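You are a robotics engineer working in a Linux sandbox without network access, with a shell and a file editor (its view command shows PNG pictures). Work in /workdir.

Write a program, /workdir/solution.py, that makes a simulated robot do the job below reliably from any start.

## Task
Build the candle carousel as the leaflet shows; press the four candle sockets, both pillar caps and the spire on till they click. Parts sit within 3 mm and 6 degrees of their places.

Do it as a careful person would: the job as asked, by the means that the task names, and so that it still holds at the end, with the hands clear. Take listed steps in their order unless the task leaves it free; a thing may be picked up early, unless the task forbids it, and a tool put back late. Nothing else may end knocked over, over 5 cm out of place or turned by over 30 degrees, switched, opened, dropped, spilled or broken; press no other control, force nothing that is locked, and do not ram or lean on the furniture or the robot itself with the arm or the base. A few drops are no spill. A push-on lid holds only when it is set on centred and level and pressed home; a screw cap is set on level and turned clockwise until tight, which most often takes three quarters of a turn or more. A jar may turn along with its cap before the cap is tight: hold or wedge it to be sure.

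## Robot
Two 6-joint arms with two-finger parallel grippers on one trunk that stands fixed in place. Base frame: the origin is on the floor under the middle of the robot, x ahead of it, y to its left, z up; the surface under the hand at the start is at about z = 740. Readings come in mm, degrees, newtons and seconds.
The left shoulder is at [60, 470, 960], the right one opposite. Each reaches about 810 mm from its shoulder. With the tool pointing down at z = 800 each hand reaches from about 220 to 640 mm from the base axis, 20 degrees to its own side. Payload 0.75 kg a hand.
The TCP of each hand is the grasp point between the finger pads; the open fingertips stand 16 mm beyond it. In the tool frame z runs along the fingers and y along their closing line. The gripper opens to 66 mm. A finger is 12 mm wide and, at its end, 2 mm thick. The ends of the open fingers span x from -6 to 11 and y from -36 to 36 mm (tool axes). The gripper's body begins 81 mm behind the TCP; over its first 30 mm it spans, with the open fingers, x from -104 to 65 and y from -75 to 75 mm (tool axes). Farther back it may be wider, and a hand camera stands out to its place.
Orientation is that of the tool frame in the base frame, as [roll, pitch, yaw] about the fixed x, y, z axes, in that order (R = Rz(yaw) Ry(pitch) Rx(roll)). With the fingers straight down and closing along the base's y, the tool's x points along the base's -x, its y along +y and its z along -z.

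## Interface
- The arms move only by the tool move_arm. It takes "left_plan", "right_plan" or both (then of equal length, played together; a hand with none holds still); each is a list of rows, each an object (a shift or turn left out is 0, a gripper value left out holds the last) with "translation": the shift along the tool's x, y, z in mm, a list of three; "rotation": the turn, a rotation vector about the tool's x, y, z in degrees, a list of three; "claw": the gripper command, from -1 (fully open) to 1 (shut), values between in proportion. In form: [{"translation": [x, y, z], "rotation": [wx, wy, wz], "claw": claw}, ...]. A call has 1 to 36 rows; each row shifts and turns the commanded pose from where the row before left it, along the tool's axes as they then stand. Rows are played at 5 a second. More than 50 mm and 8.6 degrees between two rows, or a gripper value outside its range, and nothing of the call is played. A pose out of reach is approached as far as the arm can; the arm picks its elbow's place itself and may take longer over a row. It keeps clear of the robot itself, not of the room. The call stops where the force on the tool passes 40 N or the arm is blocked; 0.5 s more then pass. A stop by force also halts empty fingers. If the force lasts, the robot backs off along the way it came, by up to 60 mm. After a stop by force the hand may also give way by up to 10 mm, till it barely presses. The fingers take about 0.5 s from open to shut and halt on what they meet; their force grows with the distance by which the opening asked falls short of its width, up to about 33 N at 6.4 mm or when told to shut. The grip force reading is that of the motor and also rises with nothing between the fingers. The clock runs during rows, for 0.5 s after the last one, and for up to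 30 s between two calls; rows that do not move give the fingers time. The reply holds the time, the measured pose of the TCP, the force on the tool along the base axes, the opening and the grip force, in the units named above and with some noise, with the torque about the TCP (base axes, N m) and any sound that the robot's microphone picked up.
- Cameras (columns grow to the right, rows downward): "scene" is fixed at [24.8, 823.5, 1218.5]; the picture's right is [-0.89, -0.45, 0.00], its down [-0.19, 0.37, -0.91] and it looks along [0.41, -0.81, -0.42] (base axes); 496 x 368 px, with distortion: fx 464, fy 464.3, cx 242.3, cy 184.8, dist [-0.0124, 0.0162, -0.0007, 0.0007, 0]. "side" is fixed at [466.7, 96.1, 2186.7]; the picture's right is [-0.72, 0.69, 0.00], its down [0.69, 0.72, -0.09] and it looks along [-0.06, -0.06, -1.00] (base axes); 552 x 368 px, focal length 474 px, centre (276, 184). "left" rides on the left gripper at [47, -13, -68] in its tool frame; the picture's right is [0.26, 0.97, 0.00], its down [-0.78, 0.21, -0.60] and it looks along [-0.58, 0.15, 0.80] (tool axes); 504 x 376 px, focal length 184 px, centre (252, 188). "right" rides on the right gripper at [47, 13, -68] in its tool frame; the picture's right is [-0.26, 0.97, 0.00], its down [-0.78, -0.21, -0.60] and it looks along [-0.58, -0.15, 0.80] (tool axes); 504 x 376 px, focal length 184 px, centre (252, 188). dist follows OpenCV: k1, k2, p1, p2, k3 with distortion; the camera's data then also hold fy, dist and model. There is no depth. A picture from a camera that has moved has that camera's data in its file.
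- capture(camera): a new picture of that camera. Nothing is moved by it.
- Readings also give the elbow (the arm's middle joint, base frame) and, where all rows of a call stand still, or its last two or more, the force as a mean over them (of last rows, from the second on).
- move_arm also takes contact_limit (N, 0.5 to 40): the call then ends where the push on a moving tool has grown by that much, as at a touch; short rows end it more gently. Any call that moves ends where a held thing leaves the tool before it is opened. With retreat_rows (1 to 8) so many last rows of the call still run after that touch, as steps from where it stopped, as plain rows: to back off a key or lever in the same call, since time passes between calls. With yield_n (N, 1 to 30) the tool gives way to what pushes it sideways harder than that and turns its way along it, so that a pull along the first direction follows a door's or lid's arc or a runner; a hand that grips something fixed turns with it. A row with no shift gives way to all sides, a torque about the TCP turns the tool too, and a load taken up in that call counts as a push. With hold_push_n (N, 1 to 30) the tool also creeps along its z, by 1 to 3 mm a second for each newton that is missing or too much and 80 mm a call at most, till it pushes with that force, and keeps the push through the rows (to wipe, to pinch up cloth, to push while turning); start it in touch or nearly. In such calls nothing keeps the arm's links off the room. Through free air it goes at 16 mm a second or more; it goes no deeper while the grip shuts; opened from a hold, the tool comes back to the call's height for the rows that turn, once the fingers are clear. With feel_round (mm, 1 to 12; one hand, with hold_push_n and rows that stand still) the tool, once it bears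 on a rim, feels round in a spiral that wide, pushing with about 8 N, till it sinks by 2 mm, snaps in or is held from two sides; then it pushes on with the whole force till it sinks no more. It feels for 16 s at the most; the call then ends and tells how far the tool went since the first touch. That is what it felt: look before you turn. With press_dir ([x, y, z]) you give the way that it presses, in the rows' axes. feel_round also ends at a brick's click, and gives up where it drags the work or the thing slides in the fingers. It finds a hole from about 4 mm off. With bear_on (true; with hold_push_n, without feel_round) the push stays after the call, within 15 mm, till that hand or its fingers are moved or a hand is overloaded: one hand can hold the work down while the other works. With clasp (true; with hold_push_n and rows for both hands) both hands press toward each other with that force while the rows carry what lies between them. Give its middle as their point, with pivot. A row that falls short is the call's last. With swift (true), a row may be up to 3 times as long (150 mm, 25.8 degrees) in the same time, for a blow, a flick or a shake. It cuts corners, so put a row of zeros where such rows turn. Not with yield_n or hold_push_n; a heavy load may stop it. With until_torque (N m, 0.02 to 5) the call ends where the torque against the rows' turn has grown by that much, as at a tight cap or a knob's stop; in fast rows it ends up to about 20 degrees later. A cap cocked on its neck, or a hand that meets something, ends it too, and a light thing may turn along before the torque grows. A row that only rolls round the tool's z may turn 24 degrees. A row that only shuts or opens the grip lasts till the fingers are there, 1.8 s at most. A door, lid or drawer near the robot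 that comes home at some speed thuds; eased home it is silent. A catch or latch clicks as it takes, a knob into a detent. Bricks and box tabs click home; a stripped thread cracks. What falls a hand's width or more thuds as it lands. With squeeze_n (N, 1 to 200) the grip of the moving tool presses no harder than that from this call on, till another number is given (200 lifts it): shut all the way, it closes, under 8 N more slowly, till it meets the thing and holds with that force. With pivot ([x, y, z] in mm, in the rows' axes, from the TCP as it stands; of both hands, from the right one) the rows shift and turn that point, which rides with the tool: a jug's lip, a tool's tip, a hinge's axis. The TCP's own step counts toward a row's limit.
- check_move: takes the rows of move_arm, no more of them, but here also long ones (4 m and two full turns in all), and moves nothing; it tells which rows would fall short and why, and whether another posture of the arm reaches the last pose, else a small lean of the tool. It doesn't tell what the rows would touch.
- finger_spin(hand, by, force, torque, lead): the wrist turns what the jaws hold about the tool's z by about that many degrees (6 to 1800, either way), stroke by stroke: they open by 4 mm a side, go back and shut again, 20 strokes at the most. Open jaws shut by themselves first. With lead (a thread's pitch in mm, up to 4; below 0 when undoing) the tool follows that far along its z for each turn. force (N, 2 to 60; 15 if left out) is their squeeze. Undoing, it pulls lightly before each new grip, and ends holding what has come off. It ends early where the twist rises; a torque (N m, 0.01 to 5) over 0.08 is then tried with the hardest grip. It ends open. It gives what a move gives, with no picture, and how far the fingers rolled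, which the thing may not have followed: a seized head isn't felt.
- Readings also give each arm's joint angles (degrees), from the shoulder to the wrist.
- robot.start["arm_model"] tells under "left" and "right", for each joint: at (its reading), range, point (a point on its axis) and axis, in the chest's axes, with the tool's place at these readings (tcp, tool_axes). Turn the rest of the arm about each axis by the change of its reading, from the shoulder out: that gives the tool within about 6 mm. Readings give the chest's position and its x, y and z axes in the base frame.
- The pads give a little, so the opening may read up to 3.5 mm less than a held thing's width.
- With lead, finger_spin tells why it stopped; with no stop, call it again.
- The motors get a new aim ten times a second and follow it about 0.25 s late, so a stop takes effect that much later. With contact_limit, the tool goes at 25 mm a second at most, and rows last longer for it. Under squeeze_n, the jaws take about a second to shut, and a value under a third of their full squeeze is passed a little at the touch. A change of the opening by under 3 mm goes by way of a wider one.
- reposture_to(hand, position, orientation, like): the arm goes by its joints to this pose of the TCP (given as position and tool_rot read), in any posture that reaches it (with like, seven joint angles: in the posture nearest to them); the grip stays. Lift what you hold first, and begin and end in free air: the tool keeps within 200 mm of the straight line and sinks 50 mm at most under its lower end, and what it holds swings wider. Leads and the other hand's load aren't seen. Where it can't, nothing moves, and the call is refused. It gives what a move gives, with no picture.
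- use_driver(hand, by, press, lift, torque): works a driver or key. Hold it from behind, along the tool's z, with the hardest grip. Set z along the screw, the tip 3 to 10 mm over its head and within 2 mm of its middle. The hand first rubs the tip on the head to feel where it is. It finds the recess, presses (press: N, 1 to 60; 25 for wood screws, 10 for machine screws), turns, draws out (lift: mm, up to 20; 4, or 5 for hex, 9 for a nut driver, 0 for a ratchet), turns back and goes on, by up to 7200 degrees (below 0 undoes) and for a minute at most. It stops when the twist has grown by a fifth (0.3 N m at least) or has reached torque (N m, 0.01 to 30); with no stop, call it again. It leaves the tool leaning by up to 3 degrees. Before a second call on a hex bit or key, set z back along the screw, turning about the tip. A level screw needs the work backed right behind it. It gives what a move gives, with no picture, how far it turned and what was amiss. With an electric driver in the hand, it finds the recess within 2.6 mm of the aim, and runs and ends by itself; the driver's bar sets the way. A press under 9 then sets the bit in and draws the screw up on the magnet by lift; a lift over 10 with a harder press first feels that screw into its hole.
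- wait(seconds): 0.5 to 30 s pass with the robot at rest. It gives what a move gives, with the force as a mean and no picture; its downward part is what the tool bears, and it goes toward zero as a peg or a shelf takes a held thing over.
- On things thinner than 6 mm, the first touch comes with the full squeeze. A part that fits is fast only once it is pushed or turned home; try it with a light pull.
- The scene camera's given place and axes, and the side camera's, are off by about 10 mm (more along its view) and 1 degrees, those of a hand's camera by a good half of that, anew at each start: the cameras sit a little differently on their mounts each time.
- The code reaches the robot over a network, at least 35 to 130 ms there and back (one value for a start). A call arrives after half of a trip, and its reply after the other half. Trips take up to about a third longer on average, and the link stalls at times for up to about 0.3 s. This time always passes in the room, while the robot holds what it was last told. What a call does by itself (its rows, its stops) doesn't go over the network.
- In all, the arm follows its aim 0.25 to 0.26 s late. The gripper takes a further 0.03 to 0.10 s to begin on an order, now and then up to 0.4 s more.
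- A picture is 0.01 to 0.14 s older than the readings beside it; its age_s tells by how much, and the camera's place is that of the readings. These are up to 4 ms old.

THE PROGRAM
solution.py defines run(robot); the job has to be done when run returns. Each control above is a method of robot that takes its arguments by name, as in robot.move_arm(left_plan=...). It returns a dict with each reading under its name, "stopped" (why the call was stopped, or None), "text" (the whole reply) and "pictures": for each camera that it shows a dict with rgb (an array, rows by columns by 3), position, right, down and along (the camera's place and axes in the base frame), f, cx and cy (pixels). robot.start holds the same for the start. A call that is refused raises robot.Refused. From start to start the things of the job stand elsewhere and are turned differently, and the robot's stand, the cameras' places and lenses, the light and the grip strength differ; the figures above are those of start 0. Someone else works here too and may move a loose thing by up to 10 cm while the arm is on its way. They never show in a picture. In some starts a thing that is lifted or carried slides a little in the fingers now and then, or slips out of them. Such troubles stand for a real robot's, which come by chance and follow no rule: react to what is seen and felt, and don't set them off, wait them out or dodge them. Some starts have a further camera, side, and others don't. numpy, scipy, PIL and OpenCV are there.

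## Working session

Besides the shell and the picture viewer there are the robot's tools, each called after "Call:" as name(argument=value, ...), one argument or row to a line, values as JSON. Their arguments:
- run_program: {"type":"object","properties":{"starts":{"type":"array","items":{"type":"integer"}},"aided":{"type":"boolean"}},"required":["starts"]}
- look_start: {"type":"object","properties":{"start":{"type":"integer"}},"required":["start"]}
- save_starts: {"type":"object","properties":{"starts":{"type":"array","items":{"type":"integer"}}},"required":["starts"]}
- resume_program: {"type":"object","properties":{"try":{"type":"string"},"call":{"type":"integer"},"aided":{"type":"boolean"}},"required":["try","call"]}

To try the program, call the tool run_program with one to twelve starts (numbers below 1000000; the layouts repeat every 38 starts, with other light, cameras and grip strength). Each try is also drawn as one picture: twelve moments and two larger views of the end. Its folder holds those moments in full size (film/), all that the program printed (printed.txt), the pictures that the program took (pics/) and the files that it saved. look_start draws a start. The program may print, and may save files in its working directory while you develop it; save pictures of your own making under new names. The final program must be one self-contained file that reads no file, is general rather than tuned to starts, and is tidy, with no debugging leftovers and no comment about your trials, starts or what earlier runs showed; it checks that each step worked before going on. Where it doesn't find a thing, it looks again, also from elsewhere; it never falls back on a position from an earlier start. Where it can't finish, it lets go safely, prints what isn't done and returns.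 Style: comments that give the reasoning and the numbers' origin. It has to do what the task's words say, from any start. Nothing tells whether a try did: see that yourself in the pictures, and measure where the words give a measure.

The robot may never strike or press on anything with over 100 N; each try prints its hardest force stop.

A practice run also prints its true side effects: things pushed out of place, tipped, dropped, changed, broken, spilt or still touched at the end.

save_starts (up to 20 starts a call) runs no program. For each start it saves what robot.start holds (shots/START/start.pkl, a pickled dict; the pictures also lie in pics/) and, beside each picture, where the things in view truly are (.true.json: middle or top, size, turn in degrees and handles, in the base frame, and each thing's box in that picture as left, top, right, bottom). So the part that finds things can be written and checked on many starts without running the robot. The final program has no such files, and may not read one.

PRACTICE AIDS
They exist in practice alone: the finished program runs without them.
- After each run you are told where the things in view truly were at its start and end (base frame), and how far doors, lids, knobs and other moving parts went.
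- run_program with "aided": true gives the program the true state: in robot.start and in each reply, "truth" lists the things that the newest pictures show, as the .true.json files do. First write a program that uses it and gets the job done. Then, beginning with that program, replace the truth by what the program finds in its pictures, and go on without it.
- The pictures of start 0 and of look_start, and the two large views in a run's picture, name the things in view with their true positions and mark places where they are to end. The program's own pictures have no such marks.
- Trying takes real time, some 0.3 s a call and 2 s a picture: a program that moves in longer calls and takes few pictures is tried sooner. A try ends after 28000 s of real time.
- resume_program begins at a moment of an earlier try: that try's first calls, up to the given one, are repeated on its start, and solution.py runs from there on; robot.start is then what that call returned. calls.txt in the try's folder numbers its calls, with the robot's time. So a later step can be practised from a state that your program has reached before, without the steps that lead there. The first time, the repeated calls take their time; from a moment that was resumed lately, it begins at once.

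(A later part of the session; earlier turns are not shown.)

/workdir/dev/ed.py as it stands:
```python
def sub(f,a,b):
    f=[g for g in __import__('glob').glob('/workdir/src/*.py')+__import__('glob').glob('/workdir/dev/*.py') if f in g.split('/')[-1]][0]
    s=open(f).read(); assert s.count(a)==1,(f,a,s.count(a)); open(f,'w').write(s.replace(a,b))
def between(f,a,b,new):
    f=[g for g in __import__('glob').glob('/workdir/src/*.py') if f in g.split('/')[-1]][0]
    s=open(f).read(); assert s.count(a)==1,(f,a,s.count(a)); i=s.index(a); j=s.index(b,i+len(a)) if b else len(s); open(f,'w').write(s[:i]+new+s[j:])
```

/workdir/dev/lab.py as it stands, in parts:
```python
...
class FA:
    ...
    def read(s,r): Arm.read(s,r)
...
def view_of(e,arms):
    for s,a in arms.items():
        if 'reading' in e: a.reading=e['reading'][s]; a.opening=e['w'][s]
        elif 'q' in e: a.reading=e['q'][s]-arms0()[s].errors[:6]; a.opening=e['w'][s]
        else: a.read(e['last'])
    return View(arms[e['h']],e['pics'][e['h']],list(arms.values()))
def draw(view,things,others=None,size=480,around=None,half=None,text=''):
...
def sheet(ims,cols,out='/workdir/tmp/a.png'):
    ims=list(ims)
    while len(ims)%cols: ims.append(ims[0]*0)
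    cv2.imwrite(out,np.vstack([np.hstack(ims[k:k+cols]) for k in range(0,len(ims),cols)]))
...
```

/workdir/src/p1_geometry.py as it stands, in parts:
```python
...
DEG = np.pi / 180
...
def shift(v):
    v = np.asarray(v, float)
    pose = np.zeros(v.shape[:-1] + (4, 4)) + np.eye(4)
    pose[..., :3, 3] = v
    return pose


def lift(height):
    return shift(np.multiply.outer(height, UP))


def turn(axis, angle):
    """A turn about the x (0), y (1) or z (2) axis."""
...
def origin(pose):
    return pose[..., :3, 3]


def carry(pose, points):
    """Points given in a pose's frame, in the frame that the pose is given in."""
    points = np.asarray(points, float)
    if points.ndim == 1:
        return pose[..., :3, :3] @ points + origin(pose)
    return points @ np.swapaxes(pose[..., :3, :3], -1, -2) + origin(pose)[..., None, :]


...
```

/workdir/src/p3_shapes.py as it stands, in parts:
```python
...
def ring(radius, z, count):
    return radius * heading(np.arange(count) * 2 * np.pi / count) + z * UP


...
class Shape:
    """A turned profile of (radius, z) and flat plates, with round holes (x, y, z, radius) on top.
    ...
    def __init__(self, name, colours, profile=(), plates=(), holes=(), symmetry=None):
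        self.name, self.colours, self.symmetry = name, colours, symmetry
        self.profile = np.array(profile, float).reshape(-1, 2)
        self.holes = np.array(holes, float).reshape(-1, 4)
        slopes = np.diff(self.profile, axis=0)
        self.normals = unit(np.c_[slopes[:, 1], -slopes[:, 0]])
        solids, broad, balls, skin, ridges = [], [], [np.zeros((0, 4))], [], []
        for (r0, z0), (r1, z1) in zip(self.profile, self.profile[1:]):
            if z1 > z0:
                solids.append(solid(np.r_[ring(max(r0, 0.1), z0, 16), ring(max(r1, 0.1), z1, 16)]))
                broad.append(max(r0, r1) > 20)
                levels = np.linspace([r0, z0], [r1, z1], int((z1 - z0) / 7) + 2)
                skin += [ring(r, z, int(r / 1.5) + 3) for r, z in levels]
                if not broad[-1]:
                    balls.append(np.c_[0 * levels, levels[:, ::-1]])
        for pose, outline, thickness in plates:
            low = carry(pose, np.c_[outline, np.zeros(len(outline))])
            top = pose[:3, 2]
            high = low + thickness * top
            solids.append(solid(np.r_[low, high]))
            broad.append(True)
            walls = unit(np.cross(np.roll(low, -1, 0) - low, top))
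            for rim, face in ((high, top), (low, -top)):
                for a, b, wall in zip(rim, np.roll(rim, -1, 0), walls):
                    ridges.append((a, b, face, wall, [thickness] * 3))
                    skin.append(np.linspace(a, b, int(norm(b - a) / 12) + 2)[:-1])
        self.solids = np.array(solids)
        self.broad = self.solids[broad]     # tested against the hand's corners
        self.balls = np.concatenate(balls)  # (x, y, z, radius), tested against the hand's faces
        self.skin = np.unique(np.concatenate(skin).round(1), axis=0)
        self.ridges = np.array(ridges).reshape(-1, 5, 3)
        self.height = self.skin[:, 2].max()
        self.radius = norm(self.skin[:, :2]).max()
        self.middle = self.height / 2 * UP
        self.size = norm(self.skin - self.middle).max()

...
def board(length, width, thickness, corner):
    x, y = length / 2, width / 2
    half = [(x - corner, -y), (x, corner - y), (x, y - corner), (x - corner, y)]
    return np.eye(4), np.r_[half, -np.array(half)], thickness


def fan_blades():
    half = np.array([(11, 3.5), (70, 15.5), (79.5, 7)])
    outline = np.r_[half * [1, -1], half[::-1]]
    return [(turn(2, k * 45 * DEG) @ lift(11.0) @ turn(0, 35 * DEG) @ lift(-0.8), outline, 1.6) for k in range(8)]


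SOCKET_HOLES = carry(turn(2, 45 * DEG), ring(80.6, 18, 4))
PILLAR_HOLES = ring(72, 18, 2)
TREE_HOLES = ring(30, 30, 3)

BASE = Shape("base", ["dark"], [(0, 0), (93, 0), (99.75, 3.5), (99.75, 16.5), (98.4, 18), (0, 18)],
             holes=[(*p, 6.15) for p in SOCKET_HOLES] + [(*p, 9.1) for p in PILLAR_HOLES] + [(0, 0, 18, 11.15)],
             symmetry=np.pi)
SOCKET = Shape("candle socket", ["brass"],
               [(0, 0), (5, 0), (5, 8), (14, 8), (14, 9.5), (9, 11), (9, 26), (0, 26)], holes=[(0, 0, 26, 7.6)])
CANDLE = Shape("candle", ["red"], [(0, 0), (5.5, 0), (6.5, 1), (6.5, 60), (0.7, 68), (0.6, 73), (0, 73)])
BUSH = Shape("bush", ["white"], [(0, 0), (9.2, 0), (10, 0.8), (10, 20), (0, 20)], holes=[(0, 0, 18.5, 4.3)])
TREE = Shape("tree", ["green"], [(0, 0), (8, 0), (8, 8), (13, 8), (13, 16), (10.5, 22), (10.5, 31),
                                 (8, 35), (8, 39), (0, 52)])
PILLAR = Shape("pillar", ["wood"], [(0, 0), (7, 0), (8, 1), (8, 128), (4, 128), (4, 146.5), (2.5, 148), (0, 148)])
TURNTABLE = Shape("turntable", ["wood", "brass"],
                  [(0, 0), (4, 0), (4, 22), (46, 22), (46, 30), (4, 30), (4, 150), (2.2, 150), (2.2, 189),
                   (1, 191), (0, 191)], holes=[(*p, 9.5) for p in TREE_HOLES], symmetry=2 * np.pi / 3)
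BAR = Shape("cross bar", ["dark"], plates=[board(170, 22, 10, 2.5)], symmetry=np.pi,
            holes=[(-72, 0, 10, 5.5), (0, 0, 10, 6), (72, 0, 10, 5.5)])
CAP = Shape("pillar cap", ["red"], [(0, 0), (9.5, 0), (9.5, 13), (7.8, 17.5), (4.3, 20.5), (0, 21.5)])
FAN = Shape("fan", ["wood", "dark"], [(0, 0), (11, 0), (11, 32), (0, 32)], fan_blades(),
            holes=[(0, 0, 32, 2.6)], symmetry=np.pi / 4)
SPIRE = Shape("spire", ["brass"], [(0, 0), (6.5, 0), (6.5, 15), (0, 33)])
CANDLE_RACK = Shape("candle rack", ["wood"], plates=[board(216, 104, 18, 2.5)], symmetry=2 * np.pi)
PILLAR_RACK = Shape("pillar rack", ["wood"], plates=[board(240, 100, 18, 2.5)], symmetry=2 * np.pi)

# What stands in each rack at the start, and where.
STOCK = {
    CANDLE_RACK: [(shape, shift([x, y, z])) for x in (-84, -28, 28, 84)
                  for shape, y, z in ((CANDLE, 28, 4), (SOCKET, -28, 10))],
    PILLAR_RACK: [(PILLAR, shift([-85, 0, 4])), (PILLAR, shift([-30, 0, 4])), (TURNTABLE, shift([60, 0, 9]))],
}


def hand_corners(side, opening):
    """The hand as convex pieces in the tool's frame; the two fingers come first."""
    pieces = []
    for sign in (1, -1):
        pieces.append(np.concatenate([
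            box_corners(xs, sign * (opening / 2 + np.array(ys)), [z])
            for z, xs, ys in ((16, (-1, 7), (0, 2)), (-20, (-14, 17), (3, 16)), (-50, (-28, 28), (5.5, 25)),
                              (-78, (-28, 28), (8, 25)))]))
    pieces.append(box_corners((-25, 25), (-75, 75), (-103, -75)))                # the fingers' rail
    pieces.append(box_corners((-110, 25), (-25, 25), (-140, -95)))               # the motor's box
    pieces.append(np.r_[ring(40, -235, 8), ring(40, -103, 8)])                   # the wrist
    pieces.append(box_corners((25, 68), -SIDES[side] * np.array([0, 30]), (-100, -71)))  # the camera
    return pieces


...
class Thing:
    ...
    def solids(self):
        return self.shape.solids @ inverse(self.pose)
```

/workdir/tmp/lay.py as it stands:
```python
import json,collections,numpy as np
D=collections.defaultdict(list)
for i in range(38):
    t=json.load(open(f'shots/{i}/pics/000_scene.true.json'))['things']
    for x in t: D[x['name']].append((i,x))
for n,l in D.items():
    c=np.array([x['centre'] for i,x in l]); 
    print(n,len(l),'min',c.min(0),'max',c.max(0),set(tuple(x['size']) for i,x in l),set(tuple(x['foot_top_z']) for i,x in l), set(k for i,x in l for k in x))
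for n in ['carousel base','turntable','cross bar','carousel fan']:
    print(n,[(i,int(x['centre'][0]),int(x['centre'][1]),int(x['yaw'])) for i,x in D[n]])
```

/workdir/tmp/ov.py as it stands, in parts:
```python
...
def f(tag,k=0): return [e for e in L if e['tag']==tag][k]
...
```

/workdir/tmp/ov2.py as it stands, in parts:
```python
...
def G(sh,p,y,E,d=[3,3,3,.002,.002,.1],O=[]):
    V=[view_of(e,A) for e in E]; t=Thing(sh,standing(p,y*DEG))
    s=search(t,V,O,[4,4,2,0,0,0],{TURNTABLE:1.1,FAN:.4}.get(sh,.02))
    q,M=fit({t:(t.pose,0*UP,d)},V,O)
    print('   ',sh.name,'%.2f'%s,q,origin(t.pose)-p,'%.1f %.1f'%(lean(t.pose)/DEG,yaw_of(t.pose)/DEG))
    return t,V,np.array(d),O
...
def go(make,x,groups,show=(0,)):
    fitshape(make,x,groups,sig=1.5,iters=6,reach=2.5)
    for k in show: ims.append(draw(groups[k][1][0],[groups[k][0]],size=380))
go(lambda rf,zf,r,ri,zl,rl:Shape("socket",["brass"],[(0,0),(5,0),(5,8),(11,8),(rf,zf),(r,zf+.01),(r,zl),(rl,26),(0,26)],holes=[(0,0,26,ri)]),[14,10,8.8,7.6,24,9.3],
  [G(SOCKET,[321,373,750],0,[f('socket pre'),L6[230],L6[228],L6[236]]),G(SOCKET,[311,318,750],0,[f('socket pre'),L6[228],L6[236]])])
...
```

```bash
cd /workdir && python tmp/lay.py; ls runs/005_start0/pics runs/007_start0/pics runs/009_start38/pics runs/004_start0/pics | head -120; cat tmp/m.py; cat tmp/top.py
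```

```text
carousel base 38 min [393. -95. 749.] max [612. 161. 749.] {(200.0, 200.0, 18.0)} {(740.0, 758.0)} {'centre', 'foot_top_z', 'name', 'box', 'yaw', 'size', 'tilt'}
red candle 152 min [334.  79. 780.] max [484. 473. 780.] {(13.0, 13.0, 73.0)} {(744.0, 817.0)} {'centre', 'foot_top_z', 'name', 'box', 'yaw', 'size', 'tilt'}
spindle bush 38 min [ 279. -496.  750.] max [684.  34. 750.] {(20.0, 20.0, 20.0)} {(740.0, 760.0)} {'centre', 'foot_top_z', 'name', 'box', 'yaw', 'size', 'tilt'}
turntable 38 min [ 498. -415.  844.] max [ 691. -184.  844.] {(92.0, 92.0, 191.0)} {(749.0, 940.0)} {'centre', 'foot_top_z', 'name', 'box', 'yaw', 'size', 'tilt'}
wooden tree 114 min [ 265. -467.  766.] max [718. 217. 766.] {(26.0, 26.0, 52.0)} {(740.0, 792.0)} {'centre', 'foot_top_z', 'name', 'box', 'yaw', 'size', 'tilt'}
pillar 76 min [ 508. -325.  818.] max [683. -39. 818.] {(16.0, 16.0, 148.0)} {(744.0, 892.0)} {'centre', 'foot_top_z', 'name', 'box', 'yaw', 'size', 'tilt'}
cross bar 38 min [ 258. -435.  745.] max [497.  47. 745.] {(170.0, 22.0, 10.0)} {(740.0, 750.0)} {'centre', 'foot_top_z', 'name', 'box', 'yaw', 'size', 'tilt'}
carousel fan 38 min [476. 170. 756.] max [695. 434. 756.] {(159.0, 159.0, 32.0)} {(740.0, 772.0)} {'centre', 'foot_top_z', 'name', 'box', 'yaw', 'size', 'tilt'}
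candle socket 76 min [278. 194. 763.] max [429. 472. 763.] {(28.0, 28.0, 26.0)} {(750.0, 776.0)} {'centre', 'foot_top_z', 'name', 'box', 'yaw', 'size', 'tilt'}
carousel base [(0, 442, 23, 178), (1, 470, -70, -87), (2, 566, -95, -91), (3, 493, 9, -104), (4, 393, 28, -89), (5, 549, 61, -85), (6, 556, 120, -73), (7, 603, 75, -88), (8, 534, 96, -90), (9, 480, -7, -87), (10, 552, 92, -93), (11, 526, 81, -89), (12, 549, 13, -104), (13, 555, 79, -91), (14, 478, 30, -90), (15, 446, 80, -98), (16, 531, 51, 3), (17, 480, 113, -90), (18, 455, 124, -89), (19, 412, -28, -175), (20, 434, 87, -17), (21, 522, 83, -105), (22, 524, 35, -99), (23, 508, 33, -97), (24, 518, 32, 80), (25, 612, 89, 9), (26, 546, -67, -90), (27, 573, 80, 177), (28, 474, 1, -92), (29, 519, -67, -93), (30, 529, 161, -178), (31, 569, 49, 6), (32, 538, 56, 8), (33, 487, -18, -89), (34, 508, 8, -87), (35, 580, 145, 96), (36, 478, 30, -90), (37, 515, 48, -84)]
turntable [(0, 548, -288, -98), (1, 510, -391, -90), (2, 651, -415, -95), (3, 592, -330, -87), (4, 543, -291, -89), (5, 583, -276, -93), (6, 608, -245, -90), (7, 602, -237, -91), (8, 562, -214, -119), (9, 570, -345, -87), (10, 575, -236, -105), (11, 610, -220, -80), (12, 638, -320, -89), (13, 618, -288, -94), (14, 531, -299, -92), (15, 508, -245, -90), (16, 548, -273, -88), (17, 536, -229, -91), (18, 568, -235, -97), (19, 563, -335, -87), (20, 608, -245, -90), (21, 498, -297, -114), (22, 572, -274, -93), (23, 564, -290, -84), (24, 558, -345, -90), (25, 691, -243, -85), (26, 556, -379, -87), (27, 608, -245, -90), (28, 565, -374, -93), (29, 624, -369, -87), (30, 573, -184, -87), (31, 591, -259, -92), (32, 575, -254, -108), (33, 611, -338, -88), (34, 547, -344, -87), (35, 642, -222, -91), (36, 558, -295, -90), (37, 576, -303, -81)]
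cross bar [(0, 378, -256, -62), (1, 364, -270, -129), (2, 429, -305, -100), (3, 324, -181, -92), (4, 332, -294, 130), (5, 393, -56, 84), (6, 334, -235, 80), (7, 465, -193, -100), (8, 357, -139, 117), (9, 303, 17, -80), (10, 337, -194, 82), (11, 357, -71, -84), (12, 390, -356, -21), (13, 407, 36, 90), (14, 370, -175, 65), (15, 258, -31, 106), (16, 396, -244, -149), (17, 389, -274, 150), (18, 383, -139, 178), (19, 395, -310, -10), (20, 428, -141, -135), (21, 299, -203, -81), (22, 266, -252, -91), (23, 326, 47, -121), (24, 326, -18, -79), (25, 497, -217, -7), (26, 373, -279, -151), (27, 404, -179, 10), (28, 430, -435, 53), (29, 343, -279, 113), (30, 297, -177, 97), (31, 412, -317, 141), (32, 349, -227, 84), (33, 443, -322, 67), (34, 284, -180, -81), (35, 489, -37, 155), (36, 317, -284, -93), (37, 337, -337, 97)]
carousel fan [(0, 538, 360, -136), (1, 536, 222, -174), (2, 640, 193, -85), (3, 498, 334, -116), (4, 535, 390, -172), (5, 624, 327, 132), (6, 553, 434, 163), (7, 642, 340, 11), (8, 612, 412, 163), (9, 544, 294, 164), (10, 573, 411, 177), (11, 580, 393, -67), (12, 576, 370, -15), (13, 618, 434, 122), (14, 545, 317, -77), (15, 476, 367, -94), (16, 584, 415, -134), (17, 632, 424, -170), (18, 521, 404, -107), (19, 517, 233, -33), (20, 554, 356, -102), (21, 695, 392, -25), (22, 539, 303, 94), (23, 571, 374, -151), (24, 562, 295, 95), (25, 614, 402, 161), (26, 558, 170, 19), (27, 651, 408, 97), (28, 505, 305, -108), (29, 643, 232, 178), (30, 591, 388, -12), (31, 590, 386, 59), (32, 561, 365, 71), (33, 560, 206, 70), (34, 538, 254, -82), (35, 596, 378, 1), (36, 497, 260, 90), (37, 514, 278, -90)]
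runs/004_start0/pics:
000_left.json
000_left.png
000_right.json
000_right.png
000_scene.json
000_scene.png
000_side.json
000_side.png
002_left.json
002_left.png
004_left.json
004_left.png
007_left.json
007_left.png
009_left.json
009_left.png
011_left.json
011_left.png
013_left.json
013_left.png
016_left.json
016_left.png
018_left.json
018_left.png
020_left.json
020_left.png
022_left.json
022_left.png
025_left.json
025_left.png
027_left.json
027_left.png
029_left.json
029_left.png
030_scene.json
030_scene.png

runs/005_start0/pics:
000_left.json
000_left.png
000_right.json
000_right.png
000_scene.json
000_scene.png
000_side.json
000_side.png
003_left.json
003_left.png
005_left.json
005_left.png
008_left.json
008_left.png
010_left.json
010_left.png
012_left.json
012_left.png
014_left.json
014_left.png
017_left.json
017_left.png
019_left.json
019_left.png
021_left.json
021_left.png
023_left.json
023_left.png
026_left.json
026_left.png
028_left.json
028_left.png
030_left.json
030_left.png
032_left.json
032_left.png
035_left.json
035_left.png
037_left.json
037_left.png
039_left.json
039_left.png
041_left.json
041_left.png
044_left.json
044_left.png
046_left.json
046_left.png
048_left.json
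048_left.png
050_left.json
050_left.png
053_left.json
053_left.png
055_left.json
055_left.png
057_left.json
057_left.png
059_left.json
059_left.png
062_left.json
062_left.png
064_left.json
064_left.png
066_left.json
066_left.png
068_left.json
068_left.png
071_left.json
071_left.png
073_left.json
073_left.png
075_left.json
075_left.png
077_left.json
077_left.png
080_left.json
080_left.png
082_left.json
082_left.png
084_left.json
import sys,numpy as np,cv2
# usage: m.py out cols scale rot files...
out,cols,sc,rot=sys.argv[1],int(sys.argv[2]),float(sys.argv[3]),int(sys.argv[4])
ims=[]
for f in sys.argv[5:]:
    im=cv2.imread(f)
    if rot and ('left' in f or 'right' in f): im=im[::-1,::-1]
    c=np.zeros((376,max(504,im.shape[1]),3),np.uint8); c[:im.shape[0],:im.shape[1]]=im[:376]; c=c[:,:504]
    im=cv2.resize(c,None,fx=sc,fy=sc,interpolation=cv2.INTER_CUBIC if sc>1 else cv2.INTER_AREA)
    cv2.putText(im,f.split('/')[-1][:-4],(5,15),0,0.5,(0,255,255),1)
    ims.append(im)
while len(ims)%cols: ims.append(ims[0]*0)
cv2.imwrite(out,np.vstack([np.hstack(ims[k:k+cols]) for k in range(0,len(ims),cols)]))
import pickle,sys,json,numpy as np,cv2
ims=[]
for i in map(int,sys.argv[1:]):
    s=pickle.load(open(f'shots/{i}/start.pkl','rb')); c=s['pictures']['side']; C=np.array([c['right'],c['down'],c['along']]).T
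    S=2.4; Y,X=np.meshgrid(np.arange(600,-600,-S),np.arange(900,200,-S))
    P=(np.stack([X,Y,X*0+750],-1)-c['position'])@C; u=(P[...,:2]/P[...,2:]*c['f']+[c['cx'],c['cy']]).astype(np.float32)
    im=cv2.remap(c['rgb'][:,:,::-1],u[...,0],u[...,1],cv2.INTER_LINEAR)
    for sy,col in((470,(255,0,0)),(-470,(0,0,255))):
        for r in(590,690): cv2.circle(im,(int((600-sy)/S),int((900-60)/S)),int(r/S),col)
    cv2.putText(im,str(i),(5,20),0,.7,(0,255,255),2); ims.append(im)
while len(ims)%4: ims.append(ims[0]*0)
cv2.imwrite('tmp/a.png',np.vstack([np.hstack(ims[k:k+4]) for k in range(0,len(ims),4)]))
```

```bash
cd /workdir && python tmp/top.py 0 1 2 5 7 12 13 21 25 27 30 35 && python - <<'E'
import cv2,numpy as np
ims=[]
for i in (25,7,2,30):
    im=cv2.imread(f'shots/{i}/pics/000_scene.png'); ims.append(cv2.resize(im,None,fx=1.8,fy=1.8,interpolation=cv2.INTER_CUBIC))
cv2.imwrite('tmp/b.png',np.vstack([np.hstack(ims[:2]),np.hstack(ims[2:])]))
E
```

```text
(no output)
```

View /workdir/tmp/a.png

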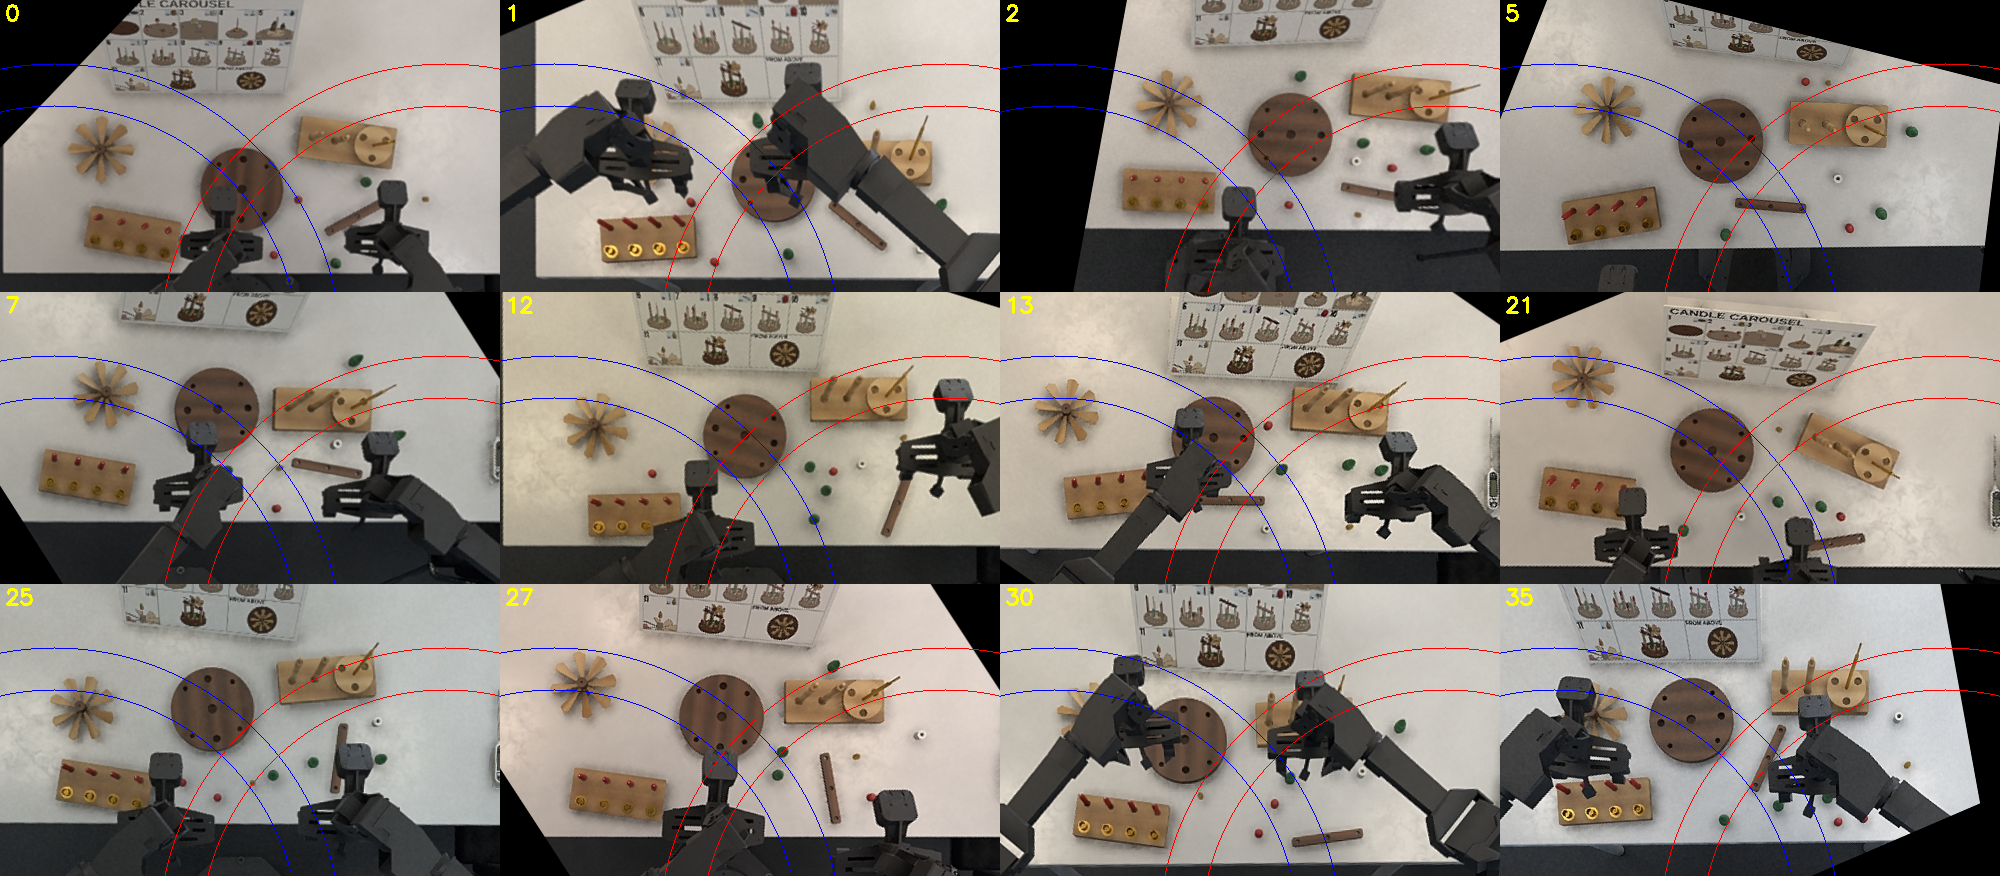

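View /workdir/tmp/b.png

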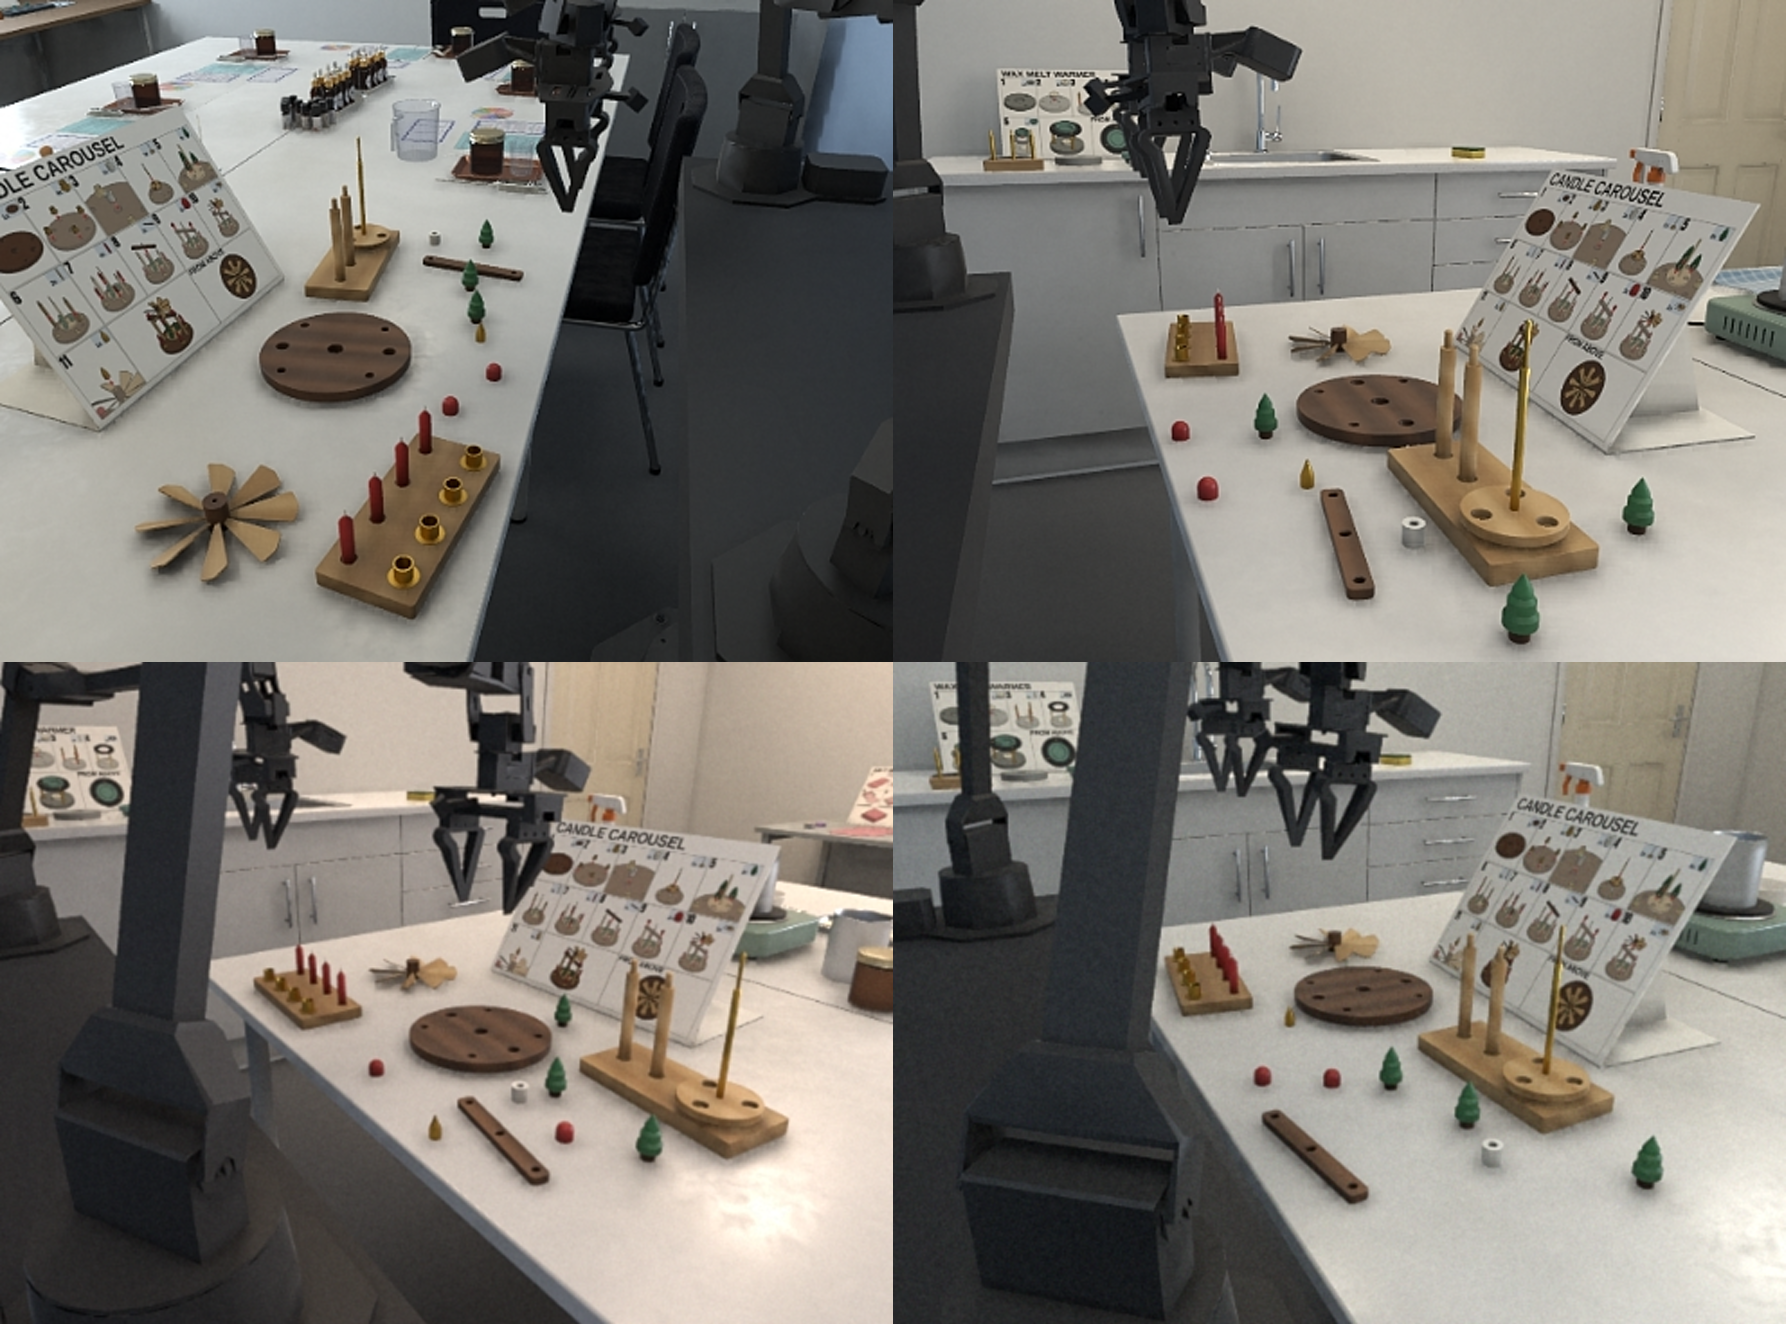

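```bash
cd /workdir && cp -r src tmp/src_old && python - <<'E'
import sys; sys.path.insert(0,'dev')
from ed import *
sub('p3','''        solids, broad, balls, skin, ridges = [], [], [np.zeros((0, 4))], [], []''','''        solids, broad, skin, ridges = [], [], [], []''')
sub('p3','''                if not broad[-1]:
                    balls.append(np.c_[0 * levels, levels[:, ::-1]])
''','')
sub('p3','''        self.broad = self.solids[broad]     # tested against the hand's corners
        self.balls = np.concatenate(balls)  # (x, y, z, radius), tested against the hand's faces
        self.skin = np.unique(np.concatenate(skin).round(1), axis=0)
''','''        self.skin = np.unique(np.concatenate(skin).round(1), axis=0)  # points on walls and rims
        self.broad = self.solids[broad]  # solids with faces too wide for the skin to guard
''')
between('p3','def fan_blades','BASE = ','''def fan_blades():
    half = np.array([(11, 2.8), (73, 15.6), (78.5, 3)])
    outline = np.r_[half * [1, -1], half[::-1]]
    return [(turn(2, k * 45 * DEG) @ lift(11.7) @ turn(0, 32.6 * DEG) @ lift(-0.8), outline, 1.6) for k in range(8)]


SOCKET_HOLES = carry(turn(2, 45 * DEG), ring(80.6, 18, 4))
PILLAR_HOLES = ring(72, 18, 2)
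TREE_HOLES = ring(31, 21, 3)

''')
between('p3','SOCKET = Shape','def hand_corners','''SOCKET = Shape("candle socket", ["brass"],
               [(0, 0), (5, 0), (5, 8), (12, 8), (14, 9.9), (9, 10), (9, 26), (0, 26)], holes=[(0, 0, 26, 7.7)])
CANDLE = Shape("candle", ["red"], [(0, 0), (5.4, 0), (6.4, 1), (6.4, 60.4), (0.7, 68), (0.6, 73), (0, 73)])
BUSH = Shape("bush", ["white"], [(0, 0), (9.2, 0), (10, 0.8), (10, 20), (0, 20)], holes=[(0, 0, 18.9, 4.2)])
TREE = Shape("tree", ["green"], [(0, 0), (7.85, 0), (7.85, 11.4), (12.8, 11.4), (12.8, 19.3), (10.35, 22.1),
                                 (10.35, 31), (7.7, 33.8), (7.7, 38.4), (0, 52)])
PILLAR = Shape("pillar", ["wood"],
               [(0, 0), (6.9, 0), (7.9, 1), (7.9, 128), (3.9, 128), (3.9, 146.2), (2.1, 148), (0, 148)])
TURNTABLE = Shape("turntable", ["wood", "brass"],
                  [(0, 0), (4, 0), (4, 13), (45.8, 13), (45.8, 21), (4, 21), (4, 150), (2.15, 150), (2.15, 189),
                   (1, 191), (0, 191)], holes=[(*p, 9.1) for p in TREE_HOLES], symmetry=2 * np.pi / 3)
BAR = Shape("cross bar", ["dark"], plates=[board(170, 21.5, 10, 3)], symmetry=np.pi,
            holes=[(-72, 0, 10, 5.4), (0, 0, 10, 6.05), (72, 0, 10, 5.4)])
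CAP = Shape("pillar cap", ["red"], [(0, 0), (9.85, 0), (9.85, 11.4), (8.5, 15.6), (4.3, 19.3), (0, 20.3)])
FAN = Shape("fan", ["wood", "dark"], [(0, 0), (11.9, 0), (11.9, 32), (0, 32)], fan_blades(),
            holes=[(0, 0, 32, 2.3)], symmetry=np.pi / 4)
SPIRE = Shape("spire", ["brass"], [(0, 0), (6.9, 0), (6.9, 12.3), (0, 30)])
CANDLE_RACK = Shape("candle rack", ["wood"], plates=[board(219, 101.5, 18, 2.5)], symmetry=2 * np.pi)
PILLAR_RACK = Shape("pillar rack", ["wood"], plates=[board(228, 99, 18, 2.5)], symmetry=2 * np.pi)

# What stands in each rack at the start, and where.
STOCK = {
    CANDLE_RACK: [(shape, shift([x, y, z])) for x in (-84, -28, 28, 84)
                  for shape, y, z in ((CANDLE, 28, 4), (SOCKET, -28, 10))],
    PILLAR_RACK: [(PILLAR, shift([-80, 0, 4])), (PILLAR, shift([-25, 0, 4])), (TURNTABLE, shift([65, 0, 9]))],
}


''')
E
cat tmp/ov.py | head -30
python - <<'E'
import re
s=open('/workdir/tmp/ov2.py').read()
head=s[:s.index('go(lambda rf')]
open('/workdir/tmp/ov3.py','w').write(head+'''
g=G(TURNTABLE,[548,-288,749],-68,[f('turntable pre'),L6[287],L6[285],L6[289],L6[293]],[3,3,.7,.002,.002,.1])
go(lambda R,z0,z1,r,z2,rp,Rh,rh,zt:Shape("tt",["wood","brass"],[(0,0),(4,0),(4,z0),(R,z0),(R,z1),(r,z1),(r,z2),(rp,z2),(rp,zt-2),(1,zt),(0,zt)],holes=[(*p,rh) for p in ring(Rh,z1,3)]),[46,13,21,4,150,2.2,31,9.2,191],[g],())
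print(origin(g[0].pose))
ims=[draw(v,[g[0]],size=500) for v in g[1]]
for k in ('turntable up','turntable hover','bush hover'):
  for e in L10:
    if e['tag']==k: ims.append(draw(view_of(e,A),[],around=(252,150),half=150,size=500))
sheet(ims,4)
''')
E
sed -i 's/in L10/in L/' tmp/ov3.py; python tmp/ov3.py
```

```text
import sys; sys.path.insert(0,'dev')
from lab import *
L=pickle.load(open('runs/010_start0/log.pkl','rb')); L6=pickle.load(open('runs/006_start0/log.pkl','rb')); A=arms0()
def f(tag,k=0): return [e for e in L if e['tag']==tag][k]
C=[(SOCKET,[322,373,792.4],0,[f('socket up')]),(SOCKET,[321,373,750],0,[L6[230],f('socket pre'),L6[228],L6[236]]),(BUSH,[289,-295,740],0,[f('bush pre'),L6[249],L6[251]]),
(CAP,[415,-114,740],0,[L6[281],L6[277],L6[279]]),(SPIRE,[417.5,-421.5,740],0,[L6[257],L6[255]]),(TREE,[265,-202,740],0,[f('tree pre'),L6[269],L6[271],L6[273]]),
(CANDLE,[378,364,787.5],0,[f('red candle up')]),(PILLAR,[370,27,761],0,[f('pillar hover')]),(TURNTABLE,[548,-288,749],-98-30,[L6[287],L6[285],L6[289],f('turntable pre')]),
(BAR,[378,-256,740],-62,[L6[263],L6[261],L6[265]]),(FAN,[538,360,740],-136,[L6[244],L6[240],L6[242]]),(CANDLE_RACK,[333,285,740],-100.5,[L6[230],L6[228],L6[11]]),(PILLAR_RACK,[556,-229,740],-98,[L6[289],L6[287],L6[293],L6[295]]),(BASE,[442,23,740],178,[L6[5],L6[11],L6[17]])]
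if __name__=='__main__':
  ims=[]
  for sh,p,y,E in C:
    V=[view_of(e,A) for e in E]; t=Thing(sh,standing(p,y*DEG)); t0=time.time()
    s=search(t,V,[],[2,2,1,0,0,{TURNTABLE:1.1,FAN:.4}.get(sh,0)]); t1=time.time()
    q,M=fit({t:(t.pose,0*UP,[2,2,.5,.01,.01,.05])},V)
    print(sh.name,'%.2f'%s,q,origin(t.pose)-p,'%.1f %.1f'%(lean(t.pose)/DEG,yaw_of(t.pose)/DEG),'%.2f %.2f'%(t1-t0,time.time()-t1))
    ims.append(draw(V[0],[t],size=380,text=sh.name))
  sheet(ims,5)
  print([len(np.unique(ConvexHull(c).equations.round(5),axis=0)) for c in hand_corners('left',20)])
    turntable 0.69 [0.93] [ 0.56 -3.    1.29] 0.2 -67.9
tt [ 46.06  19.56  20.07   3.97 148.4    2.13  31.36   9.2  189.16] +- [0.07 0.27 0.17 0.02 0.17 0.02 0.06 0.03 0.18] mad 0.105 bias 0.00
[ 549.08 -291.25  750.09]
```

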